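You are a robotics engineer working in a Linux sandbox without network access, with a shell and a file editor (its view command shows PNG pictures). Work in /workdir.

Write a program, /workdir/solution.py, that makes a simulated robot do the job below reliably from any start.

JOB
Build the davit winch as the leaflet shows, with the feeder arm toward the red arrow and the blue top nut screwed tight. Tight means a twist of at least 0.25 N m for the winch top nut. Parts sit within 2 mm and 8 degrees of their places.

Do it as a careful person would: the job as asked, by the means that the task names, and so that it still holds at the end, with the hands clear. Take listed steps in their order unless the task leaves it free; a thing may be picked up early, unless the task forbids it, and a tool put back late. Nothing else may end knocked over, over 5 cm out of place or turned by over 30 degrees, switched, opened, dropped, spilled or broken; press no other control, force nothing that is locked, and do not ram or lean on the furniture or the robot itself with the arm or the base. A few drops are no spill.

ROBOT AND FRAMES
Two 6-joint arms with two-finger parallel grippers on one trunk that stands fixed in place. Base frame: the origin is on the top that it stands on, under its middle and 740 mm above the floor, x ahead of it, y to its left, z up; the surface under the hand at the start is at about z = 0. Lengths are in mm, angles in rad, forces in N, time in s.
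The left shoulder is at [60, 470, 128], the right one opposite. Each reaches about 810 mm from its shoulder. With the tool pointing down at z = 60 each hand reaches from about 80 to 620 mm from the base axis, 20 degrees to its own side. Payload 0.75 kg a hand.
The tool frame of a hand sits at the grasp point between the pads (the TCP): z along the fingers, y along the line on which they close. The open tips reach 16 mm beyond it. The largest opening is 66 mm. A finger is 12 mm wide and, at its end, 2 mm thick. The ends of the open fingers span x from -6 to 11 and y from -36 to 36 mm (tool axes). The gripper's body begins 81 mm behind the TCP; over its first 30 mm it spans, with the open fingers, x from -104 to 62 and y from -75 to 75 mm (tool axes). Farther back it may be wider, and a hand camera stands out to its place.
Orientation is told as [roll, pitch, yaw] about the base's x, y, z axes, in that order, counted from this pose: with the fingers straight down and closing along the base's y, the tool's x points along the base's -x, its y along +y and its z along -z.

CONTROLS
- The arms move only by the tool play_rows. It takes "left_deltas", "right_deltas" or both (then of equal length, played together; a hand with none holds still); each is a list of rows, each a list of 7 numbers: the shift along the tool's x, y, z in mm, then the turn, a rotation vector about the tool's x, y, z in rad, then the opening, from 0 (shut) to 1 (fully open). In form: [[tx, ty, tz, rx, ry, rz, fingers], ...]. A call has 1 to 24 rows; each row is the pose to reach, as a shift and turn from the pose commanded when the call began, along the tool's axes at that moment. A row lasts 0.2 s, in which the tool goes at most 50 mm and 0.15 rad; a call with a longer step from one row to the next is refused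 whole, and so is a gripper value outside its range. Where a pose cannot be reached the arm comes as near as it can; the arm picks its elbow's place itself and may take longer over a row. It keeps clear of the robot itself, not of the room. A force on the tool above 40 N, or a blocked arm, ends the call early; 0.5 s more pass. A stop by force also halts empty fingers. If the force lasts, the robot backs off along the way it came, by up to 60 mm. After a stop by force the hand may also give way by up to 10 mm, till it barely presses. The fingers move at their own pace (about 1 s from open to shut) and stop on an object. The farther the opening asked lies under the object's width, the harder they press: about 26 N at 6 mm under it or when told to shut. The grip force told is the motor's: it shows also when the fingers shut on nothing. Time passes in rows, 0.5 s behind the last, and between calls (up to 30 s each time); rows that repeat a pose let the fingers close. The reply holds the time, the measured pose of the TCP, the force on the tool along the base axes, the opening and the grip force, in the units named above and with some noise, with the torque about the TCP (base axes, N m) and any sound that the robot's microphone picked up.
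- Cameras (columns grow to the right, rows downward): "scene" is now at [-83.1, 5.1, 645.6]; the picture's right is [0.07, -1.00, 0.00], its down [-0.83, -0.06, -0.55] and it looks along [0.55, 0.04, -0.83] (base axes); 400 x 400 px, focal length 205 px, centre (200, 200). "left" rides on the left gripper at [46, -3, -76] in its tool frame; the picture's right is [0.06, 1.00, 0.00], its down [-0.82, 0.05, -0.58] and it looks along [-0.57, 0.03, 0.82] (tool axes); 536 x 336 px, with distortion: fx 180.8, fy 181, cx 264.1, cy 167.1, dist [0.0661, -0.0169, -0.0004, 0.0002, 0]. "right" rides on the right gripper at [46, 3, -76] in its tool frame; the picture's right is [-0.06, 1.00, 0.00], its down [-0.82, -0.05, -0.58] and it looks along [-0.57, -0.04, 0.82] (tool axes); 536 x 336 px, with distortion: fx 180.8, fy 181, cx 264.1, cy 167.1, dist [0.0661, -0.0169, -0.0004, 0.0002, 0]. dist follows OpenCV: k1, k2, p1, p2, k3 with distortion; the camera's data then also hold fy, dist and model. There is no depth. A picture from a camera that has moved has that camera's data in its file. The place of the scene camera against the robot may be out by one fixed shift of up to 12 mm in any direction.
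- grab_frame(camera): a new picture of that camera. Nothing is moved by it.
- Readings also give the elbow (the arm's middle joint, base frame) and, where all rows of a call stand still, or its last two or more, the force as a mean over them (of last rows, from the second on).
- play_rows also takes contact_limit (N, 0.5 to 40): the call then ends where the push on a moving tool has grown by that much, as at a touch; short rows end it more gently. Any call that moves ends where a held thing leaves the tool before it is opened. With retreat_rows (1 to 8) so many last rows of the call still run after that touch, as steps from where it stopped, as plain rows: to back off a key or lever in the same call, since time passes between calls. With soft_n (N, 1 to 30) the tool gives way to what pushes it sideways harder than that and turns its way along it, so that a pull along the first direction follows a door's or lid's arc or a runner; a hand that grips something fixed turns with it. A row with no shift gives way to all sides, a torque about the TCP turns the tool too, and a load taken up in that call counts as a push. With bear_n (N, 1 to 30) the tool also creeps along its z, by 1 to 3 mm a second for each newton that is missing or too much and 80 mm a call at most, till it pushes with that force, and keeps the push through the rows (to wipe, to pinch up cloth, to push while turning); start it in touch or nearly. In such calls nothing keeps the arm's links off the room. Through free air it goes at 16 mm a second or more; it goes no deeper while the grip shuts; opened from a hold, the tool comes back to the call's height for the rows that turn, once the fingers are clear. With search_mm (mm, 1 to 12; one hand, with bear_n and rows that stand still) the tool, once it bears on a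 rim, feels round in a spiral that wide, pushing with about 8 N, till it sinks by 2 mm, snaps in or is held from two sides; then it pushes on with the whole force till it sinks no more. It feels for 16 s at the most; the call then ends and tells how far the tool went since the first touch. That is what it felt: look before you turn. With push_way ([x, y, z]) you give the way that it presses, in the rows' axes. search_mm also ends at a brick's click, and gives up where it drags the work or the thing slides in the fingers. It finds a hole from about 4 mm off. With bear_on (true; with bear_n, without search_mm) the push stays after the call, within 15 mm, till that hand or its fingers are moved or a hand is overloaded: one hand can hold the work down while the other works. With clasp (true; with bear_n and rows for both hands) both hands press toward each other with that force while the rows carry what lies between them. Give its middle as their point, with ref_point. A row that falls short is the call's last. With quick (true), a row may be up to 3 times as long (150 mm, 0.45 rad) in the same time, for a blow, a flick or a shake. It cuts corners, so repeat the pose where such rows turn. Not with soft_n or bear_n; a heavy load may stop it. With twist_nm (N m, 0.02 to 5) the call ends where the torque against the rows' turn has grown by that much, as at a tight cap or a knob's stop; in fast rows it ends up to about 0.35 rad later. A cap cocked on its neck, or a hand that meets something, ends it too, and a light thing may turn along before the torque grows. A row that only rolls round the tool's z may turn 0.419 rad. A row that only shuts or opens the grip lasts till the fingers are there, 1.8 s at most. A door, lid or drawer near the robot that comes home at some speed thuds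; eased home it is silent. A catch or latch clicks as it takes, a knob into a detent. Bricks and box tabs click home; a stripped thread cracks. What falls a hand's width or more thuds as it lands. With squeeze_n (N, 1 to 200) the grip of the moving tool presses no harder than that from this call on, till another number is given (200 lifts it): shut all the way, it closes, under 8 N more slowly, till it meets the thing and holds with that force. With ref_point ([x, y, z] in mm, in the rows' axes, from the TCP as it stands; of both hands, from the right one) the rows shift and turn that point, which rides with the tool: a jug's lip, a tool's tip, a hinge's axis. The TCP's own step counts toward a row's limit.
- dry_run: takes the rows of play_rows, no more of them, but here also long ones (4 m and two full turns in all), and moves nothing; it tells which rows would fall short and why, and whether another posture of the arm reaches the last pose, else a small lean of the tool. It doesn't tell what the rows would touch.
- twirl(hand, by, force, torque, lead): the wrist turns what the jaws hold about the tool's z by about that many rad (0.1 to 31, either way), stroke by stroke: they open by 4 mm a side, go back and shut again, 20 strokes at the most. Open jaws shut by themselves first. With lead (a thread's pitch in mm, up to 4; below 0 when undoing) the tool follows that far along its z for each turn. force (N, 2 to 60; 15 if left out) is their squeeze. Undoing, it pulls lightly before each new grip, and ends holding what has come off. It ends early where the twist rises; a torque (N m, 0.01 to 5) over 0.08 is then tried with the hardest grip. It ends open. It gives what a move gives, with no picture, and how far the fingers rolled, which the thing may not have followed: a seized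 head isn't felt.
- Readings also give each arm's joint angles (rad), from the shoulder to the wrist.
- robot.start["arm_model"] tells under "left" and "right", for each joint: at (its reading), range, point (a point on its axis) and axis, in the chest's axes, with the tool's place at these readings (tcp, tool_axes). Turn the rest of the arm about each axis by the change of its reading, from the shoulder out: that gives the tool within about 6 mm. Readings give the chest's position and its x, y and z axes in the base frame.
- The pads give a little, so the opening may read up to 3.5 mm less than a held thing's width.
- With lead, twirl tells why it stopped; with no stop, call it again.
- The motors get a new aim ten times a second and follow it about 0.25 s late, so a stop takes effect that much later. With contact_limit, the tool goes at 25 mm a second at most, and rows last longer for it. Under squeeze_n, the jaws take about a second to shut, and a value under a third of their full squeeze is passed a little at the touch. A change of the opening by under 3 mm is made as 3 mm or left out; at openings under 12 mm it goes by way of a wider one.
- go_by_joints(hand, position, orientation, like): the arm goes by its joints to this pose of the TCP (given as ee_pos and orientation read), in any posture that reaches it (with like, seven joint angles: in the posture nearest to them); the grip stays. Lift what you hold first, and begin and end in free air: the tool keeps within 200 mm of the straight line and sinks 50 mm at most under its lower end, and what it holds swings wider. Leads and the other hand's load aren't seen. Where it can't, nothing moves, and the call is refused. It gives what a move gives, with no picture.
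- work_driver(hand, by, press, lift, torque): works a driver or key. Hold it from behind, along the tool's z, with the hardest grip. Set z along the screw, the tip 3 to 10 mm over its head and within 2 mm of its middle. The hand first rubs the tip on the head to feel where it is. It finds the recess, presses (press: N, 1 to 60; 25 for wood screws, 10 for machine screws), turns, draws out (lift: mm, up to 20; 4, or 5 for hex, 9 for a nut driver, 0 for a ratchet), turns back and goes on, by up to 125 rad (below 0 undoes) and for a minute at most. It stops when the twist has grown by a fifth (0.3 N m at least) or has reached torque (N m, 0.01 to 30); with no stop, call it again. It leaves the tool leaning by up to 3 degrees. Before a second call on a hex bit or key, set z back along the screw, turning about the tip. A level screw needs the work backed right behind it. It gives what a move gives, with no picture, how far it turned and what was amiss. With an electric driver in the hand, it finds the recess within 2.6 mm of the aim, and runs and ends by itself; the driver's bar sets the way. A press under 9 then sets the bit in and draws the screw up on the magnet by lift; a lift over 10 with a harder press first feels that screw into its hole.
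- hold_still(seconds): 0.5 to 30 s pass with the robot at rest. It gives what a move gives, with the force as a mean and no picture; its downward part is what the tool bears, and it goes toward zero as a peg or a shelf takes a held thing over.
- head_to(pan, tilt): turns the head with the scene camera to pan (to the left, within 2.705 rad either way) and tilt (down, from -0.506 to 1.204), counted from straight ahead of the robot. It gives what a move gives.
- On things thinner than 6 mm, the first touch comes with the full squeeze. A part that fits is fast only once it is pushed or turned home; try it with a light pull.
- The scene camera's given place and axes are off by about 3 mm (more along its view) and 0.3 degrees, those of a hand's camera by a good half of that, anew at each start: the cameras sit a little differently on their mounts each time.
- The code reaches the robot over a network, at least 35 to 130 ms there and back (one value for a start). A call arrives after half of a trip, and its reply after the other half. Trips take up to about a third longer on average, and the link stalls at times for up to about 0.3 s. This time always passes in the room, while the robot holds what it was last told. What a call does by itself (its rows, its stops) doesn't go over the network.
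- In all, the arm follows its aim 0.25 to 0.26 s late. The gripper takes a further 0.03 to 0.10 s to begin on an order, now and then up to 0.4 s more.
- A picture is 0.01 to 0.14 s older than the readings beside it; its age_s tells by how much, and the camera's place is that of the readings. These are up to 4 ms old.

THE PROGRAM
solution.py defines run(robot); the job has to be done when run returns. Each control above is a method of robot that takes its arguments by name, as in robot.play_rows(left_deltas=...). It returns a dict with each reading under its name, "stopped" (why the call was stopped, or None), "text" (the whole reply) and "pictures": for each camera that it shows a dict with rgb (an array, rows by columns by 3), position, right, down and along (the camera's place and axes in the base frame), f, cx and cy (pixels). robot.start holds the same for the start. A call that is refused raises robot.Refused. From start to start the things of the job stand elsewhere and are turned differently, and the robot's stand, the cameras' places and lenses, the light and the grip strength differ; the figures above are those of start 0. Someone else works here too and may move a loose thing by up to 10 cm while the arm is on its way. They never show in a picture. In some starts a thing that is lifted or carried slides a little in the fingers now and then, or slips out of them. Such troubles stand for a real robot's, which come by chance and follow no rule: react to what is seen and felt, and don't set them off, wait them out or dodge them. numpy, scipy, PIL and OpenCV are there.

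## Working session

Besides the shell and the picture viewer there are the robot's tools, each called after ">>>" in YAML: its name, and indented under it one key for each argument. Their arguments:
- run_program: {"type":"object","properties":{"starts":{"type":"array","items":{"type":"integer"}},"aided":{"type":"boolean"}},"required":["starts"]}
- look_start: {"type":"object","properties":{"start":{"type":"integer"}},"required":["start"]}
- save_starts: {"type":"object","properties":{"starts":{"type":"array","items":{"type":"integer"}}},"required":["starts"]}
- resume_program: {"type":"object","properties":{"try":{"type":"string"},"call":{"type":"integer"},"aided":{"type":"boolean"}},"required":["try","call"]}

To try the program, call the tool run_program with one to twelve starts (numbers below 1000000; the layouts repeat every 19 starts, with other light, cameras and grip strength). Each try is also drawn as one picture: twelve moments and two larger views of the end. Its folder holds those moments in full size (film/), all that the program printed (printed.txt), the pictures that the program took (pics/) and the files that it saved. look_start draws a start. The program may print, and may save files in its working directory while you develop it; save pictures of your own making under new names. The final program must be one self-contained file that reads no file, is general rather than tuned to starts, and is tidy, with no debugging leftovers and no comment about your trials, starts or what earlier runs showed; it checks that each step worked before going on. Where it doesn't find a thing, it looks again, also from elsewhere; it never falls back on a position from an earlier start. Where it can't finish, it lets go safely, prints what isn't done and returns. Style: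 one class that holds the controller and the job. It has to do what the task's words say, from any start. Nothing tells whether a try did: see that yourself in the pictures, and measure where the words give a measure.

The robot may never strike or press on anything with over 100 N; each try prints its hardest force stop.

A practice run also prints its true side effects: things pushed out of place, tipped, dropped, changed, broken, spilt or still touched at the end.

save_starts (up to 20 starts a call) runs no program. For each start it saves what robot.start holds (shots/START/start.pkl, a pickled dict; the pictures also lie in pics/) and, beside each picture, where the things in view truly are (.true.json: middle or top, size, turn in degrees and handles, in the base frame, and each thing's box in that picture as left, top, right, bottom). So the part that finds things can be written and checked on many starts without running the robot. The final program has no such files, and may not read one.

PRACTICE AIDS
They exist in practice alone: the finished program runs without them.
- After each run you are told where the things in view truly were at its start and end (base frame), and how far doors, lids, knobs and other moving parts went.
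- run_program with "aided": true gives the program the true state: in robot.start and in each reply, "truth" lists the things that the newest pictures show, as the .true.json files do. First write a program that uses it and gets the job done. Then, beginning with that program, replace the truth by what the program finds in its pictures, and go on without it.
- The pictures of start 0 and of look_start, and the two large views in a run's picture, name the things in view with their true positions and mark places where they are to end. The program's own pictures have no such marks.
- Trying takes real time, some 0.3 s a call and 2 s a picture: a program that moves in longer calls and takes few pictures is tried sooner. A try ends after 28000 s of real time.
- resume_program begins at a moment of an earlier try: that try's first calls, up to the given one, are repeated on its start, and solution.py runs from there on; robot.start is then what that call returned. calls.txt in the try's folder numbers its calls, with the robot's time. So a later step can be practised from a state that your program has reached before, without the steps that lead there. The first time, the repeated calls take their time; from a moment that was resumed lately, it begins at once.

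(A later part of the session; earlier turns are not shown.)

```bash
cd /workdir; cat src/c_shapes.py src/f_motion.py
```

```text
from b_vision import *  #DEV


# ---------------------------------------------------------------- the kit
# A thing's frame has its origin under its axis. Tiers are (radius, bottom, top), rims (radius, level)
# and prisms (counter-clockwise corners, bottom, top).

MAT, TALLEST, BESIDE_MAT = 9.0, 110.0, 60.0
PADS = np.array([3.0, 0.0, 11.5])
LEAFLET = Record(length=420, foot=-96, ridge=50, height=265)
SOCKET, POCKET = 36.25, 36.2
PLATE = [(90, 85), (-90, 85), (-90, -85), (90, -85)]
ARROW = [(86.65, 0), (64.85, 15.3), (64.85, -15.3)]
POCKET_WALL = np.array([(9, 2.3), (-5.5, 5.3), (-8.7, 3), (-8.7, -3), (-5.5, -5.3), (9, -2.3)])
PLATE_TOP, DISC_TOP, POCKET_TOP, SOCKET_TOP, COLLAR_TOP, POST_TOP = 20.2, 36.0, 43.2, 45.2, 66.8, 161.0
PEDESTAL = [(0, 0, 60, PLATE_TOP, 35), (0, 0, 18.1, 35, COLLAR_TOP), (0, 0, 13.9, COLLAR_TOP, 141),
            (0, 0, 12.5, 141, 153), (0, 0, 11, 153, POST_TOP)]


def hexagon(flats):
    return np.array([flats / math.sqrt(3) * heading(math.pi / 6 + k * math.pi / 3)[:2] for k in range(6)])


def toothed(teeth, root, tip, foot, land, height, first):
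    """A gear; foot and land are the shares of a pitch that a tooth takes at root and tip, first is a tooth's angle."""
    pitch = TURN / teeth
    steps = [(root, -foot), (tip, -land), (tip, land), (root, foot)]
    corners = [r * heading(first + (k + share / 2) * pitch)[:2] for k in range(teeth) for r, share in steps]
    return dict(prisms=[(np.array(corners), 0, height)], period=pitch, yaws=5,
                across=first + TURN / 4 + (np.arange(teeth) + 0.5) * pitch)


def shape(height, radius, hold, face, colour, across=np.radians(np.arange(0, 360, 10)), middle=0.0, **more):
    """A kind of part.

    hold:   the level of the fingertips on it, and its width there
    face:   a ring (level, inner and outer radius) by whose colour it is told, and that colour's range
    across: the hand's yaws, in the part's frame, at which the fingers lie well on it; middle is the pads' x
    tilts:  how far the hand may lean when it takes it
    period: the turn after which it looks the same (0 if round); it is sought at so many yaws within that
    rests:  the level at which it lies in the kit, and holder the tiers of what it stands in there
    bulk:   cylinders (x, radius, bottom, top) that take up its room
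    weight: in kg, where it matters to the arm
    shows:  the share of its upper edges that has to show when it is seated
    """
    usual = dict(tiers=[], rims=[], prisms=[], tilts=np.radians([0, 10, 20, 28, 36, 44]), period=0.0, yaws=1, rests=MAT,
                 holder=[], bulk=[(0, radius, 0, height)], weight=0.0, shows=0.45, standing=None, askew=False)
    holds = [Record(yaw=yaw, width=width, x=x) for yaw, width, x in np.broadcast(across, hold[1], middle)]
    return Record(height=height, radius=radius, level=hold[0], holds=holds, face=face, colour=colour,
                  **{**usual, **more})


PAWL = np.array([(8.6, 1.45), (-5.75, 4.9), (-8.5, 2.4), (-8.5, -2.4), (-5.75, -4.9), (8.6, -1.45)])
FEEDER_ARM = np.array([(45.5, -7.4), (45.5, 7.4), (21, 7.4), (21, -7.4)])
JAW_BULK = [(0, 37.5, 0, 4.9), (0, 24, 4.9, 13.6)]
STEEL = [(-0.85, 0.18, 0.01), (1.0, 0.36, 0.18)]
WOOD = [(-0.25, 0.36, -0.26), (0.45, 0.57, -0.08)]
SHAPES = {
    'pawl': shape(19, 9, (9.5, [9.5] * 4 + [17.1] * 2), (19, 0, 3), STEEL, prisms=[(PAWL, 0, 19)], period=TURN,
                  yaws=31, across=np.radians([13.5, -13.5, 166.5, -166.5, 90, -90]), middle=[-3.5] * 4 + [0] * 2,
                  bulk=[(-3.5, 5, 0, 19), (4.5, 4, 0, 19)]),
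    'axle': shape(31, 4, (14, 8), (9.3, 7, 10), WOOD, tiers=[(4.05, 1.4, 30.8)], holder=[(11, 0, 9.3)]),
    'large gear': shape(10, 16.1, (2, 32), (10, 5.5, 12.5), [(-0.9, 0.34, -0.62), (0.6, 0.58, -0.16)],
                        rims=[(4.15, 10)], **toothed(16, 13.6, 16.15, 0.69, 0.32, 10, 0.14)),
    'small gear': shape(10, 11.6, (2, 23), (10, 5.2, 8.5), STEEL,
                        rims=[(4.15, 10)], **toothed(11, 9.1, 11.65, 0.68, 0.32, 10, 0.21)),
    'thrust ring': shape(7.6, 23.5, (1.2, 47), (7.4, 16, 22), [(-0.4, 0.95, -0.2), (0.4, 1.7, 0.12)],
                         tiers=[(23.5, 0, 7.4)], rims=[(14.35, 7.4)]),
    'bearing': shape(15.6, 19.6, (3.5, 39), (15.5, 15.5, 18.5), [(-0.8, 0.1, 0.03), (0.2, 0.35, 0.19)],
                     tiers=[(19.65, 0, 15.5)], rims=[(14.35, 15.5)]),
    'spacer': shape(9, 19, (1.5, 38), (8.9, 15.5, 18), [(0.5, 0.22, 0.0), (1.2, 0.42, 0.16)],
                    tiers=[(19, 0, 8.9)], rims=[(14.35, 8.9)]),
    'drum': shape(79, 59, (64, 56), (79, 21.5, 26.5), STEEL, tiers=[(28, 58, 79)], rims=[(19.92, 79)],
                  bulk=[(0, 59, 0, 42), (0, 48, 42, 53), (0, 28, 53, 79)], weight=0.5),
    'black jaw': shape(13.6, 37, (5.5, 48), (13.4, 16.5, 22.5), [(-0.95, 0.17, 0.07), (-0.35, 0.34, 0.21)],
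                       tiers=[(37, 0, 1.9), (24, 4.9, 13.4)], rims=[(15.2, 13.4)], bulk=JAW_BULK),
    'grey jaw': shape(13.6, 37, (5.5, 48), (13.4, 16.5, 22.5), [(-0.15, 0.17, 0.07), (0.7, 0.34, 0.21)],
                      tiers=[(37.5, 3, 4.9), (24, 4.6, 13.4)], rims=[(14.9, 13.4)], bulk=JAW_BULK),
    'feeder arm': shape(8.3, 21, (2.2, 39.5), (8.3, 15, 19.5), STEEL, tiers=[(20.9, 0, 8.3)], period=TURN, yaws=31,
                        prisms=[(hexagon(24.1), 8.3, 8.3), (FEEDER_ARM, 8.3, 8.3)], rests=38.2, holder=[(18, -29, 0)],
                        bulk=[(0, 21, 0, 8.3), (27, 8, 0, 8.3), (40, 8, -24, 8.3)],
                        across=np.radians([-150, -30, 30, 150])),
    'spindle': shape(97, 10.8, (87.5, 21.6), (34.5, 11, 16.5), WOOD, tiers=[(8.05, 4.2, 85.5), (10.8, 85.5, 96.3)],
                     rims=[(7.85, 97.1)], holder=[(17.9, 0, 34.5)], bulk=[(0, 8, 0, 85.5), (0, 10.8, 85.5, 97)],
                     shows=0.58),
    'top nut': shape(14, 20, (3, 40), (14, 13, 17.5), [(-0.5, -0.25, 0.36), (0.3, 0.18, 0.8)],
                     rims=[(11.6, 14)], **toothed(12, 18.6, 20.1, 0.75, 0.28, 14, 0.19)),
}


def fallen(kind, axis, level, widths, middle, ends=2, slope=0.0, roll=0.0, **more):
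    """A tall part that lies on its side, with its axis at this height and its foot toward x.

    The widths are for the hand behind its head, behind its foot, and on either side. Held in one of the first ways
    (as many as it has ends to stand on), it can be stood up on the end that is ahead of the hand.
    """
    standing, half = SHAPES[kind], SHAPES[kind].height / 2
    lies = pose(rot(1, slope - TURN / 4) @ rot(2, roll), axis * UP) @ pose(p=-half * UP)
    bulk = [(x, min(widths) / 2 + 2, 0, axis + 6) for x in np.linspace(5 - half, half - 5, round(half / 6))]
    form = shape(2 * axis, min(widths) / 2, (level, widths), (axis + 2, 0, 2.5), STEEL,
                 np.radians([0, 180, 90, -90])[:len(widths)], middle, standing=standing, lies=lies, bulk=bulk,
                 ends=ends, tilts=np.radians([10, 28, 36, 44, 50]), **more)
    for hold, turn in zip(form.holds, (np.eye(4), pose(rot(0, math.pi), 2 * half * UP))):
        hold.stands = lies @ turn
    return form


def unheld(kind, **changes):
    """A part that is the right way up but not as it lay in the kit, nor in a holder."""
    return Record(**{**vars(SHAPES[kind]), 'holder': [], **changes})


# The forms that parts may take once they are dropped or knocked over. One that is askew leans or lies on the plate.
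STRAYS = [('pawl', fallen('pawl', 3.42, 0.2, [17.3, 17.3, 19, 19], 0, roll=-1.807, period=TURN, yaws=31)),
          ('axle', fallen('axle', 4.05, 0.2, [8, 8], [-5.5, 5.5], period=TURN / 2, yaws=20)),
          ('spindle', fallen('spindle', 9.55, 4.3, [21.6, 16.1], [-45, -3], 1, slope=0.034, period=TURN, yaws=110)),
          ('axle', unheld('axle', face=(30.8, 0, 3), colour=STEEL)),
          ('spindle', unheld('spindle', face=(96.3, 8, 10), colour=STEEL)),
          *[(kind, unheld(kind, askew=True, rests=15.0))
            for kind, form in SHAPES.items() if form.height < 2 * form.radius]]


def step(kind, x, y, seat, *gates, yaw=0.0):
    """A part's place on the pedestal, and the levels from which it is guided on its way down to it."""
    return Record(kind=kind, seat=upright((x, y, seat), yaw), gates=gates)


POST = (POST_TOP, 153, 141)
STEPS = [step('pawl', 0, POCKET, DISC_TOP, POCKET_TOP), step('pawl', 0, -POCKET, DISC_TOP, POCKET_TOP, yaw=math.pi),
         *[step('axle', side * SOCKET, 0, 36.5, SOCKET_TOP) for side in (1, -1)],
         *[step('large gear', side * SOCKET, 0, 45.8, 67.5) for side in (1, -1)],
         *[step('small gear', side * SOCKET, 0, 55.8, 67.5) for side in (1, -1)],
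         step('thrust ring', 0, 0, 67.8, *POST), step('bearing', 0, 0, 75.6, *POST), step('spacer', 0, 0, 91.8, *POST),
         step('bearing', 0, 0, 100.5, *POST), step('drum', 0, 0, 38.5, POST_TOP, 80),
         step('black jaw', 0, 0, 117.5, *POST), step('grey jaw', 0, 0, 131.2, *POST),
         step('feeder arm', 0, 0, 144.3, POST_TOP, 153), step('spindle', 0, 0, 75.5, POST_TOP),
         step('top nut', 0, 0, 159, 172.5)]
THREAD = Record(pitch=2.0, end=153.0, tight=0.25)


def end_edges(edges, eye, way):
    """What shows of an edge round a thing's top (way 1) or bottom (way -1)."""
    return edges if way * (eye[2] - edges[0, 2]) > 0 else facing(edges, eye)


def prism_edges(corners, low, high, eye):
    if len(corners) > 8 or low == high:
        return loop(corners, high, 3.5, 0.25)
    edges = [end_edges(loop(corners, z, 1.2, 0.2), eye, way) for z, way in ((high, 1), (low, -1))]
    sides = np.roll(corners, -1, 0) - corners
    shows = sides[:, 1] * (eye[0] - corners[:, 0]) - sides[:, 0] * (eye[1] - corners[:, 1]) > 0
    for corner in corners[shows != np.roll(shows, 1)]:
        edges.append(segment([*corner, low], [*corner, high], 12, 0.07))
    return np.vstack(edges)


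def part_outline(form, eye, tiers=()):
    """The edges of a part that show from the eye; further tiers are those of its holder."""
    if form.standing:
        edges = part_outline(form.standing, apply(inverse(form.lies), eye))
        return np.c_[apply(form.lies, edges[:, :3]), edges[:, 3:] @ form.lies[:3, :3].T]
    tiers = list(form.tiers) + list(tiers)
    edges = [rim(radius, z) for radius, z in form.rims] + [prism_edges(*prism, eye) for prism in form.prisms]
    for radius, low, high in tiers:
        edges += [end_edges(rim(radius, high), eye, 1), end_edges(rim(radius, low), eye, -1),
                  flanks(radius, low, high, eye, count=int(np.clip((high - low) / 1.8, 1, 18)))]
    edges = np.vstack(edges)
    hidden = behind(edges[:, :3], eye, [(0, 0, *tier) for tier in tiers])
    for radius, low, high in tiers:
        hidden |= (norm(edges[:, :2]) < radius - 1) & (edges[:, 2] > low - 0.1) & (edges[:, 2] < high - 0.1)
    return edges[~hidden]


PEDESTAL_EDGES = np.vstack(
    [loop(PLATE, PLATE_TOP, 9, 0.06), loop(ARROW, PLATE_TOP, 5), rim(8.35, POST_TOP, count=24),
     rim(10.8, POST_TOP, count=24), rim(18.1, COLLAR_TOP, count=24)]
    + [rim(radius, SOCKET_TOP, (side * SOCKET, 0)) for side in (1, -1) for radius in (4.2, 8.42)]
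    + [loop(side * (POCKET_WALL + (0, POCKET)), POCKET_TOP, 3.5, 0.25) for side in (1, -1)])


def pedestal_outline(eye, covers=()):
    """The edges of the pedestal that show; covers are the cylinders of what stands on or before it."""
    edges = np.vstack([PEDESTAL_EDGES, rim(60, 34.7), facing(rim(60, PLATE_TOP), eye),
                       flanks(18.1, DISC_TOP, COLLAR_TOP, eye, count=6), flanks(13.9, COLLAR_TOP, 141, eye, count=14)])
    hidden = behind(edges[:, :3], eye, PEDESTAL, 0.8)
    for x, y, radius, low, high in covers:
        hidden |= behind(edges[:, :3], eye, [(x, y, radius, low, high)], 1.5)
        hidden |= (norm(edges[:, :2] - (x, y)) < radius + 0.5) & (edges[:, 2] > low - 1) & (edges[:, 2] < high + 0.5)
    return edges[~hidden]


# ---------------------------------------------------------------- the gripper (tool frame)

def finger_outline(gap):
    edges = []
    for side in (1, -1):
        near, far, inner, back, outer = [(x, side * (gap / 2 + y), z) for x, y, z in (
            (8.1, 0, 15.1), (-1.6, 0, 15.1), (-17.6, 4.33, -30.9), (8.1, 2.48, 15.1), (14.6, 14.85, -15.9))]
        edges += [segment(near, far, 6, 0.2), segment(far, inner, 14, 0.05), segment(back, outer, 14, 0.05)]
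    return np.vstack(edges)


FINGER_TIP = np.array([(8.1, 0, 15.1), (-1.6, 0, 15.1), (8.1, 2.5, 15.1), (-17.6, 4.3, -30.9), (14.6, 15, -15.9),
                       (17, 0, -16), (25, 2, -45), (-25, 4, -55)])
FINGER_ROOT = np.array([(16, 9, -16), (14.6, 15, -15.9), (17, 40, -38), (24, 45, -50), (30, 3, -62), (-27, 5, -66),
                        (27, 45, -70)])


def mask_fingers(view, mount, gap):
    for side in (1, -1):
        for piece in (FINGER_TIP, FINGER_ROOT):
            blot(view, apply(inverse(mount), (piece + (0, gap / 2, 0)) * (1, side, 1)), 3)
    view.blind[int(view.centre[1] + 0.85 * view.focal[1]):] = 1
from e_plan import *  #DEV


class Setback(Exception):
    """A step didn't go as it should."""


class Winch:
    """The controller of both arms, and the job."""

    def __init__(self, robot):
        self.robot = robot
        self.reply = robot.start
        self.arms = [self.make_arm(name) for name in ('left', 'right')]
        self.pedestal = self.leaflet = self.mat = None
        self.loose, self.fitted, self.holders, self.letdowns, self.failed_holds = [], [], [], [], []
        self.floor = TALLEST

    # ------------------------------------------------------------ moving

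    def make_arm(self, name):
        arm = arm_dimensions(self.reply['arm_model'][name], np.array(self.reply['chest position'], float))
        arm.name, arm.held, arm.opening, arm.parked, arm.stopped = name, None, 66.0, False, None
        arm.errors, arm.doubt = np.zeros(len(ERROR_SPREAD)), np.diag(ERROR_SPREAD ** 2)
        arm.lags, arm.lag_doubt = USUAL_LAGS.copy(), np.array([np.diag(row ** 2) for row in LAG_SPREAD])
        arm.q = np.array(self.reply[name + '_joint angles'])[[0, 1, 3, 4, 5, 6]]
        self.read(arm)
        arm.command = arm.read
        arm.given = arm.mount = inverse(arm.read) @ camera_pose(self.reply['pictures'][name])
        arm.mount_support = 0.6
        return arm

    def read(self, arm):
        turn = Rotation.from_euler('xyz', self.reply[arm.name + '_orientation']).as_matrix()
        arm.read = pose(turn @ POINTING_DOWN, self.reply[arm.name + '_ee_pos'])
        arm.gap = self.reply[arm.name + '_finger_gap']
        q = joints_for(arm, arm.read)
        if q is not None:
            forget(arm, q - arm.q)
            arm.q = q

    def tool(self, arm):
        """Where the tool truly is."""
        return true_pose(arm, arm.q, arm.read)[0]

    def regain(self, arm):
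        """Makes the present pose the commanded one, where it isn't known what was last commanded."""
        arm.command = arm.read
        try:
            self.reply = self.robot.go_by_joints(
                hand=arm.name, position=self.reply[arm.name + '_ee_pos'],
                orientation=self.reply[arm.name + '_orientation'], like=self.reply[arm.name + '_joint angles'])
        except self.robot.Refused:
            return
        self.read(arm)

    def play(self, arm, poses, **options):
        """Commands these poses, one a row. False if the robot stopped on the way or led the tool by itself."""
        for first in range(0, len(poses), 24):
            back = inverse(arm.command)
            rows = [[*map(float, to_vector(back @ M)), arm.opening / 66] for M in poses[first:first + 24]]
            try:
                self.reply = self.robot.play_rows(**{arm.name + '_deltas': rows}, **options)
            except self.robot.Refused as refusal:
                raise Setback(f'a move was refused: {refusal}')
            self.read(arm)
            arm.command = poses[first + len(rows) - 1]
            arm.stopped = self.reply['stopped']
            if arm.stopped or 'search_mm' in options or 'commanded pose' in self.reply['text']:
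                self.regain(arm)
                return False
        return True

    def follow(self, arm, path, pace=1.0, learn=True, **options):
        """Leads the joints' readings along this path, commanding ahead by what each joint trails."""
        start, lag = arm.q, arm.q - joints_for(arm, arm.command)
        commands, last, moved = [start - lag], start, np.zeros(6)
        for q in path:
            going = abs(q - last) > (0.0015 if len(path) > 1 else 1e-5)
            step = np.where(going, q - last, 0)
            moved = np.where(step * moved < 0, step, moved + step)
            lag = np.where(going, lag_at(arm, q, np.sign(step)), lag)
            if len(commands) == 1:
                commands.append(start - lag)
            last = np.where(going, q, last)
            commands.append(last - lag)
        commands = np.array(commands)
        poses = [forward(arm, q)[0] for q in commands]
        steps = np.array([to_vector(inverse(a) @ b) for a, b in zip(poses, poses[1:])])
        length = np.r_[0, np.cumsum(np.maximum(norm(steps[:, :3]) / 40, norm(steps[:, 3:]) / 0.12) / pace + 1e-6)]
        count = math.ceil(length[-1] + min(1.5, 3 * length[-1]))
        speeds = np.minimum(1, (np.minimum(np.arange(count) + 0.3, np.arange(count)[::-1]) + 0.6) / 1.9)
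        marks = np.cumsum(speeds) / speeds.sum() * length[-1]
        rows = [forward(arm, [np.interp(mark, length, joint) for joint in commands.T])[0] for mark in marks]
        done = self.play(arm, rows + rows[-1:], **options)
        if done and learn and abs(arm.q - last).max() > 0.045:
            self.regain(arm)
        elif done and learn:
            learn_lags(arm, arm.q - commands[-1], moved)
        return done

    def straight(self, arm, goal, pace=0.5, learn=True, **options):
        """Moves the tool along a line to this true pose."""
        start = self.tool(arm)
        way = to_vector(inverse(start) @ goal)
        count = int(max(norm(way[:3]) / 12, norm(way[3:]) / 0.1)) + 1
        path = [readings_for(arm, start @ from_vector(way * (k + 1) / count)) for k in range(count)]
        if any(q is None for q in path):
            raise Setback('out of reach')
        return self.follow(arm, path, pace, learn, **options)

    def nudge(self, arm, goal, point, learn=True):
        """A short, exact move of a point on the tool. A joint that would have to turn back is spared if it can be."""
        tool = self.tool(arm)
        weights = 1 / np.array([0.4, 0.4, 0.8, 0.012, 0.012, 0.015])
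        wanted = weights * np.r_[apply(goal, point) - apply(tool, point), to_vector(goal @ inverse(tool))[3:]]
        if norm(wanted / weights) > 30:
            return self.straight(arm, goal, learn=learn)
        read, points, axes = forward(arm, arm.q)
        J = weights[:, None] * jacobian(pose(p=apply(read, point)), points, axes)
        lag, options = arm.q - joints_for(arm, arm.command), []
        up, down = lag_at(arm, arm.q, 1), lag_at(arm, arm.q, -1)
        for used in np.ndindex((2,) * 6):
            step = np.linalg.lstsq(J * used, wanted, rcond=1e-9)[0]
            play = abs(np.where(step > 0, up, down) - lag)
            options.append((norm(J @ step - wanted) ** 2 + norm(used * norm(J.T) * (0.12 * play + 0.0005)) ** 2, step))
        return self.follow(arm, [arm.q + min(options, key=lambda option: option[0])[1]], 0.3, learn)

    def relax(self, arm):
        """Stops pressing on anything, without moving."""
        self.play(arm, [forward(arm, arm.q - lag_at(arm, arm.q, 0))[0]])

    def travel(self, arm, goal):
        """Moves the tool to this true pose by a way that is clear of everything."""
        points = hand_points(arm.gap)
        if arm.held:
            points = np.vstack([points, apply(arm.grip, part_points(arm.held.form))])
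        path = route(self.room(arm.held), arm, self.tool(arm), goal, points)
        if path is None:
            raise Setback('no free way')
        if not self.follow(arm, [q - joint_errors(arm, q - arm.errors[:6]) @ arm.errors for q in path[1:]]):
            raise Setback(f'a move was cut short ({arm.stopped})')

    def try_travel(self, arm, goal):
        try:
            self.use(arm)
            self.travel(arm, goal)
        except Setback:
            return False
        return True

    def rise(self, arm, by):
        self.straight(arm, shifted(self.tool(arm), by * UP), learn=False)

    def set_gap(self, arm, gap):
        arm.opening = min(66.0, gap)
        self.play(arm, [arm.command] * (math.ceil(abs(arm.opening - arm.gap) / 14) + 1))

    def parts_bulk(self, without=None):
        return self.holders + [row for part in self.loose + self.fitted if part is not without for row in bulk_of(part)]

    def room(self, without=None):
        """What stands in the way of the arms."""
        rows = [MAST] + cylinders_of([tier[1:] for tier in PEDESTAL], self.pedestal) + self.parts_bulk(without)
        for side in (1, -1):
            rows += [(*apply(self.pedestal, (side * SOCKET, 0, 0))[:2], 8.5, DISC_TOP, SOCKET_TOP),
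                     (*apply(self.pedestal, (0, side * POCKET, 0))[:2], 10, DISC_TOP, POCKET_TOP)]
        return Record(cylinders=np.array(rows), pedestal=self.pedestal, leaflet=self.leaflet, mat=self.mat,
                      floor=self.floor, failed_holds=self.failed_holds)

    def park(self, arm):
        """Takes the hand out of the other's way, to its own side."""
        side = np.sign(arm.shoulder[1])
        if not arm.parked:
            self.travel(arm, pose(tool_axes(0, 0.2), arm.shoulder * (1, 1, 0) + (330, side * 10, 300)))
            arm.parked = True

    def use(self, arm):
        for other in self.arms:
            if other is not arm:
                self.park(other)
        arm.parked = False
```

```bash
cd /workdir; cat src/d_find.py
```

```text
from c_shapes import *  #DEV


# ---------------------------------------------------------------- coarse search in a picture

def from_above(view, centre, z, half, step):
    """The picture redrawn as a map of the level z (rows along y, columns along x), and where it shows anything."""
    ticks = np.arange(-round(half / step), round(half / step) + 1) * step
    places = np.stack([*np.meshgrid(centre[0] + ticks, centre[1] + ticks), np.full((len(ticks),) * 2, z)], -1)
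    points = apply(inverse(view.camera), places)
    uv = project(view, points)
    return Record(rgb=sample(view.soft, uv), places=places, step=step, shown=(points[..., 2] > 15) & in_sight(view, uv))


def greenness(rgb):
    r, g, b = np.moveaxis(rgb, -1, 0)
    return np.clip((g - r) / (g + 6) / 0.12 - 0.4, 0, 1) * (g > 0.92 * b)


def slide(image, kernel):
    return cv2.filter2D(image.astype(np.float32), -1, kernel.astype(np.float32), borderType=cv2.BORDER_CONSTANT)


def spot_pedestal(view, centre, half, yaws):
    """The pose at which grey plate, bronze disc, red arrow and the mat around them match best, and the match."""
    chart = from_above(view, centre, PLATE_TOP + 4, half + 130, 3.0)
    _, warm, red = np.moveaxis(tints(chart.rgb), -1, 0)
    green = greenness(chart.rgb)
    arrow = np.clip((red - 0.55) / 0.3, 0, 1)
    bronze = np.clip((warm - 0.25) / 0.25, 0, 1) * (1 - arrow)
    grey = np.clip(1.5 - (abs(warm) + abs(red)) / 0.3, 0, 1) * (1 - green) * (chart.rgb.mean(-1) > 45)
    ticks = np.arange(-44, 45) * chart.step
    cells = np.stack(np.meshgrid(ticks, ticks), -1)
    best = (-1.0, None)
    for yaw in yaws:
        x, y = np.moveaxis(cells @ rot(2, yaw)[:2, :2], -1, 0)
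        beyond, radius = np.maximum(abs(x) - 90, abs(y) - 85), np.hypot(x, y)
        regions = [(bronze, radius < 56, 0.25), (grey, (radius > 66) & (beyond < -2), 0.35),
                   (green, (beyond > 3) & (beyond < 18), 0.3), (arrow, np.hypot(x - 72, y) < 9, 0.1)]
        match = sum(weight * slide(look * chart.shown, region)
                    / np.maximum(slide(chart.shown, region), 0.6 * region.sum()) for look, region, weight in regions)
        at = np.unravel_index(match.argmax(), match.shape)
        if match[at] > best[0]:
            best = (float(match[at]), upright([*chart.places[at][:2], 0], yaw))
    return best[1], best[0]


def spot_mat(view, pedestal):
    """The mat's pose and half sides, from the green that lies around the pedestal."""
    chart = from_above(view, pedestal[:2, 3], MAT, 600, 4.0)
    green = ((greenness(chart.rgb) > 0.6) & chart.shown).astype(np.uint8)
    green = cv2.morphologyEx(green, cv2.MORPH_OPEN, np.ones((3, 3), np.uint8))
    around = norm(chart.places[..., :2] - pedestal[:2, 3]) < 115
    pieces = cv2.connectedComponents(cv2.dilate(green | around, np.ones((5, 5), np.uint8)))[1]
    mat = (pieces == pieces[around][0]) & (green > 0)
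    centre, sides, angle = cv2.minAreaRect(chart.places[mat][:, :2].astype(np.float32))
    return Record(place=upright([*centre, MAT], math.radians(angle)), half=np.array(sides) / 2)


def spot_leaflet(view, mat):
    """The pose at which the standing leaflet's printed face matches best, and the match."""
    _, warm, red = np.moveaxis(tints(view.soft), -1, 0)
    grey = view.soft.mean(-1)
    level = cv2.blur(grey, (7, 7))
    paper = np.clip((0.36 - warm) / 0.1, 0, 1) * np.clip((red + 0.12) / 0.08, 0, 1) * np.clip(level / 25 - 2, 0, 1)
    printed = paper * np.clip(cv2.blur(abs(grey - level), (7, 7)) / (level + 10) / 0.06, 0, 1)
    looks = np.dstack([printed, paper]).astype(np.float32)
    long, high = np.linspace(-0.95, 0.95, 9), np.linspace(0.05, 0.95, 5)
    inside = block(long, high, (0,))
    outside = np.vstack([block(long, (-0.07, 1.07), (0,)), block((-1.08, 1.08), high, (0,))])
    along, up, _ = np.vstack([inside, outside]).T
    face = np.c_[along * LEAFLET.length / 2, LEAFLET.foot + up * (LEAFLET.ridge - LEAFLET.foot), up * LEAFLET.height]

    def best_of(centre, half, step, yaws):
        ticks = np.arange(-half, half + 1, step)
        places = block(centre[0] + ticks, centre[1] + ticks, (0,))
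        matches = []
        for yaw in yaws:
            seen = sample(looks, pixels_of(view, places[:, None] + face @ rot(2, yaw).T))
            fronts = (mat.place[:3, 3] - places) @ heading(yaw - math.pi / 2) > -LEAFLET.foot
            matches.append((seen[:, :len(inside), 0].mean(1) - 0.6 * seen[:, len(inside):, 1].mean(1)) * fronts)
        i, j = np.unravel_index(np.argmax(matches), np.shape(matches))
        return upright(places[j], yaws[i]), float(matches[i][j])

    place, _ = best_of(mat.place[:2, 3], 440, 20, yaw_of(mat.place) + np.radians(
        [side + off for side in (0, 90, 180, 270) for off in (-8, 0, 8)]))
    place, match = best_of(place[:2, 3], 60, 4, yaw_of(place) + np.radians(np.arange(-8, 8.1, 1)))
    corners = [(side * LEAFLET.length / 2, y, z) for y, z, sides in (
        (LEAFLET.foot, 2, (-1, 1)), (LEAFLET.ridge, LEAFLET.height, (1, -1))) for side in sides]
    edges = np.vstack([segment(a, b, 25, 0.05) for a, b in zip(corners, corners[1:] + corners[:1])])
    place = view.camera @ fit_outline(view, lambda eye: edges, inverse(view.camera) @ place,
                                      spread_of((15, 15, 3), (0.005, 0.005, 0.04)), (5, 4, 3, 2)).pose
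    return upright([*place[:2, 3], 0], yaw_of(place)), match


def colour_code(rgb):
    """Brightness, red over green and blue over green, as logarithms."""
    r, g, b = np.moveaxis(np.log(rgb + 8), -1, 0)
    return np.stack([(r + g + b) / 3, r - g, b - g], -1)


def flat_outline(form, eye):
    """Points and directions of the edges by which a part is told, as they fall on the level of its face."""
    z = form.face[0]
    if not form.standing:
        edges = part_outline(form, 1e4 * UP, form.holder)
        edges = edges[(abs(edges[:, 2] - z) < 0.3) & (edges[:, 5] == 0)]
        return edges[:, :2], edges[:, 3:5]
    edges = part_outline(form, eye)
    a, b = [(eye + (points - eye) * (z - eye[2]) / (points[:, 2:] - eye[2]))[:, :2]
            for points in (edges[:, :3], edges[:, :3] + 0.1 * edges[:, 3:])]
    return a, (b - a) / (norm(b - a)[:, None] + 1e-9)


def spot_part(view, form, place, half, most):
    """The poses, in the plane of this one and within half of it, at which such a part's face matches best."""
    step = 0.8 if max(form.radius, form.yaws / 4) < 18 else 1.25
    z, inner, outer = form.face
    yaws = np.arange(form.yaws) * form.period / form.yaws
    local = Record(**{**vars(view), 'camera': inverse(place) @ view.camera})
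    outlines = [flat_outline(form, local.camera[:3, 3] @ rot(2, yaw)) for yaw in yaws]
    size = int(max(norm(points).max() for points, _ in outlines) / step) + 2
    chart = from_above(local, (0, 0), z, half + size * step, step)
    around = from_above(view, place[:2, 3], MAT, half + 90, 4.0)
    mat = around.shown & (greenness(around.rgb) > 0.9)
    if mat.sum() < 30:
        return []
    code = colour_code(chart.rgb)
    slope = cv2.Sobel(code, -1, 1, 0, scale=0.25 / step) + 1j * cv2.Sobel(code, -1, 0, 1, scale=0.25 / step)
    field = (slope ** 2 * (1, 3, 3)).sum(-1) * chart.shown
    field = cv2.GaussianBlur(np.dstack([field.real, field.imag]) / (abs(field) + 0.012)[..., None], (0, 0), 0.7)
    radius = np.hypot(*np.mgrid[-size:size + 1, -size:size + 1]) * step
    face = (radius >= inner) & (radius <= outer)
    share = slide(chart.shown, face) / face.sum()
    ground = np.median(colour_code(around.rgb[mat]), 0)
    colour = slide((code - ground) * chart.shown[..., None], face) / (face.sum() * np.maximum(share, 0.05))[..., None]
    misfit = norm((colour - np.clip(colour, *form.colour)) * (2, 4, 4))
    best, turn = np.full(share.shape, -1.0), np.zeros(share.shape)
    for yaw, (points, ways) in zip(yaws, outlines):
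        R = rot(2, yaw)[:2, :2]
        at, way = np.round(points @ R.T / step).astype(int) + size, ways @ R.T
        kernel = np.zeros(face.shape, complex)
        np.add.at(kernel, (at[:, 1], at[:, 0]), -(way[:, 0] + 1j * way[:, 1]) ** 2 / len(points))
        match = slide(field[..., 0], kernel.real) + slide(field[..., 1], kernel.imag)
        turn[match > best], best = yaw, np.maximum(best, match)
    best = np.where((share > 0.6) & (norm(chart.places[..., :2]) < half), best - misfit, -1)
    found = []
    while len(found) < most and best.max() > 0.15:
        at = np.unravel_index(best.argmax(), best.shape)
        found.append(Record(place=place @ upright([*chart.places[at][:2], 0], turn[at]), match=best[at]))
        best[norm(chart.places - chart.places[at]) < outer + 5] = -1
    return found


def spot_closer(view, form, place):
    """The best matches near a rough one. A part that lies askew is tried leaning every way."""
    face = pose(p=form.face[0] * UP)
    leans = [tilt * heading(way) for tilt in (0.22, 0.42) for way in np.arange(0, TURN, TURN / 8) if form.askew]
    hits = [hit for lean in [(0, 0, 0), *leans]
            for hit in spot_part(view, form, place @ face @ from_vector((0, 0, 0, *lean)) @ inverse(face), 8, 1)]
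    return hits[:1] + sorted(hits[1:], key=lambda hit: -hit.match)[:2]


# ---------------------------------------------------------------- how far the arms are from their readings
# The errors are: six joint offsets, the give of five joints under weight, a shift of the arm's foot, six joint
# offsets that are forgotten as the arm moves on, and the shift and turn of the loose part that is being watched.

ERROR_SPREAD = np.r_[0.02, 0.012, 0.012, 0.035, 0.035, 0.045, np.full(5, 0.006), 14.0, 14.0, 2.0,
                     0.0012, 0.0012, 0.0012, 0.002, 0.002, 0.002, np.zeros(6)]
FOOT, PASSING, WATCHED = slice(11, 14), slice(14, 20), slice(20, 26)


def joint_loads(arm, q):
    """How heavily the arm's own weight bears on each joint; about 1 is usual."""
    tool, points, axes = forward(arm, q)
    places = [(points[1] + points[2]) / 2, (points[2] + points[3]) / 2, (points[3] + tool[:3, 3]) / 2]
    loads = np.zeros(6)
    for place, mass, joints in zip(places, (0.8, 0.7, 1.0), (2, 4, 6)):
        loads[:joints] -= mass * (np.cross(place - points, UP) * axes).sum(1)[:joints]
    return loads / [1, 600, 400, 100, 100, 100]


def joint_errors(arm, q):
    """Matrix that turns the errors into joint angles at this posture."""
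    return np.hstack([np.eye(6), np.diag(joint_loads(arm, q))[:, 1:], np.zeros((6, 3)), np.eye(6), np.zeros((6, 6))])


def true_pose(arm, q, read):
    """Where the tool truly is, and how it moves (shift, turn; base axes) with each of the errors."""
    E = joint_errors(arm, q)
    tool, points, axes = forward(arm, q + E @ arm.errors)
    G = jacobian(tool, points, axes) @ E
    G[:3, FOOT] = np.eye(3)
    return shifted(tool @ inverse(forward(arm, q)[0]) @ read, arm.errors[FOOT]), G


def within_reach(arm, tool):
    """The joint angles for this true pose; where the arm is a little short, the hand leans about the TCP."""
    tool = shifted(tool, -arm.errors[FOOT])
    for _ in range(30):
        wrist = tool[:3, 3] - arm.hand * tool[:3, 2] - arm.shoulder
        if norm(wrist) > arm.upper + arm.fore - 2:
            axis = np.cross(tool[:3, 2], wrist)
            tool = pose(cv2.Rodrigues(0.01 * axis / norm(axis))[0] @ tool[:3, :3], tool[:3, 3])
    return joints_for(arm, tool)


def readings_for(arm, tool):
    """The joint readings at which the tool truly has this pose; None if out of reach."""
    q = within_reach(arm, tool)
    if q is None:
        return None
    guess = q - arm.errors[:6]
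    return q - joint_errors(arm, guess) @ arm.errors


def depth_doubt(form, seen_at):
    """A small part's distance is hard to tell from its size: the spread along the ray, in the part's frame."""
    ray = inverse(seen_at)[:3, 3] - form.height / 2 * UP
    along = np.r_[ray * (0.003 + 0.0011 * norm(ray) / max(form.radius, form.height / 3)), 0, 0, 0]
    return np.outer(along, along)


def play_in_grip(arm, shift, turn):
    """The spread of a held part's pose, from its play about the pads along the tool's axes."""
    carry = adjoint(inverse(arm.grip) @ pose(p=PADS))
    spin = np.max(turn) * (3 if 0 < arm.held.form.period < TURN else 0.5)
    return carry @ spread_of(shift, turn) @ carry.T + spread_of(0.01, (1e-4, 1e-4, spin))


def observe(arm, view, outline, place, reaches, least, first=None, form=None):
    """Fits the pedestal or a part that is expected at place, and refines the errors from it. None if it doesn't fit."""
    tool, G = true_pose(arm, view.joints, view.read)
    camera = tool @ arm.mount
    expected = inverse(camera) @ place
    G = -adjoint(inverse(place) @ pose(p=tool[:3, 3])) @ G
    jitter = adjoint(inverse(place) @ camera)
    noise = jitter @ spread_of(0.1, 0.0007) @ jitter.T
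    if form:
        G[:, WATCHED] = np.eye(6)
        noise += depth_doubt(form, expected) + spread_of((0.1, 0.1, 0.15), (0.006, 0.006, 0.01))
    total = G @ arm.doubt @ G.T + noise
    fit = fit_outline(view, outline, expected, total, reaches, None if first is None else inverse(camera) @ first)
    if fit.support < least[0] or fit.count < least[1]:
        return None
    surprise = np.linalg.solve(total, to_vector(inverse(expected) @ fit.pose))
    gain = np.linalg.solve(total, G @ arm.doubt).T
    fit.errors = arm.errors + arm.doubt @ G.T @ surprise
    fit.doubt = arm.doubt - gain @ (total - 3 * fit.spread @ np.linalg.solve(total + 2 * fit.spread, total)) @ gain.T
    fit.doubt = (fit.doubt + fit.doubt.T) / 2
    fit.place, fit.errors[WATCHED] = place @ from_vector(fit.errors[WATCHED]), 0
    fit.oddness = math.sqrt(max(0.0, surprise @ total @ surprise))
    return fit


def watch_anew(arm, form, doubt):
    """Starts to watch a part whose place is known to about doubt."""
    arm.doubt[WATCHED] = arm.doubt[:, WATCHED] = 0
    rise, lean = (1.5 * doubt, 0.12) if form.askew else (0, 0)
    arm.doubt[WATCHED, WATCHED] = spread_of((doubt, doubt, rise), (lean, lean, 0.15 if form.period else 1e-4))


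def forget(arm, travel):
    """The passing errors fade with the angle that the joints have travelled."""
    keep = np.ones(len(ERROR_SPREAD))
    keep[PASSING] = np.exp(-abs(travel) / 0.15 - norm(travel) / 0.6 - 0.02)
    arm.errors = arm.errors * keep
    arm.doubt = arm.doubt * np.outer(keep, keep) + np.diag((1 - keep ** 2) * ERROR_SPREAD ** 2)


# ---------------------------------------------------------------- how far the joints end from their commands
# For each joint: a constant, the sag under load, the friction, its growth with load, and the sag under a held part.

USUAL_LAGS = np.array([[0, 0, 2.5, 0, 0], [8.5, 15, 13, 8, 12], [0, 0, 7, 0, 6],
                       [0, 0, 4, 0, 0], [1.5, 7, 3.2, 0, 0], [0, 0, 3.5, 0, 0]]) / 1000
LAG_SPREAD = np.array([[1, 0, 1.5, 0, 0], [3, 5, 2, 3, 12], [3, 3, 2, 0, 12],
                       [4, 4, 2, 0, 8], [3, 4, 1.5, 0, 12], [3, 0, 1.5, 0, 0]]) / 1000
LAG_NOISE = np.array([2, 4, 4, 4, 4, 4]) / 1000


def lag_terms(arm, q, way):
    load = joint_loads(arm, q) - (0, 1.1, 0, 0, 0, 0)
    return np.c_[np.ones(6), load, -way * np.ones(6), -way * load, np.full(6, arm.held.form.weight if arm.held else 0)]


def lag_at(arm, q, way):
    """How far each joint ends beyond its command when it gets to q going up (1) or down (-1)."""
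    return (lag_terms(arm, q, way) * arm.lags).sum(1)


def learn_lags(arm, lag, moved):
    """Refines the lags of the joints that have just moved freely."""
    terms = lag_terms(arm, arm.q, np.sign(moved))
    for j in np.flatnonzero(abs(moved) > 0.008):
        arm.lag_doubt[j, 0, 0] += 0.0005 ** 2
        link = arm.lag_doubt[j] @ terms[j]
        total = terms[j] @ link + LAG_NOISE[j] ** 2
        surprise = lag[j] - terms[j] @ arm.lags[j]
        total = max(total, surprise ** 2 / 4)
        arm.lags[j] += link * surprise / total
        arm.lag_doubt[j] -= np.outer(link, link) / total
```

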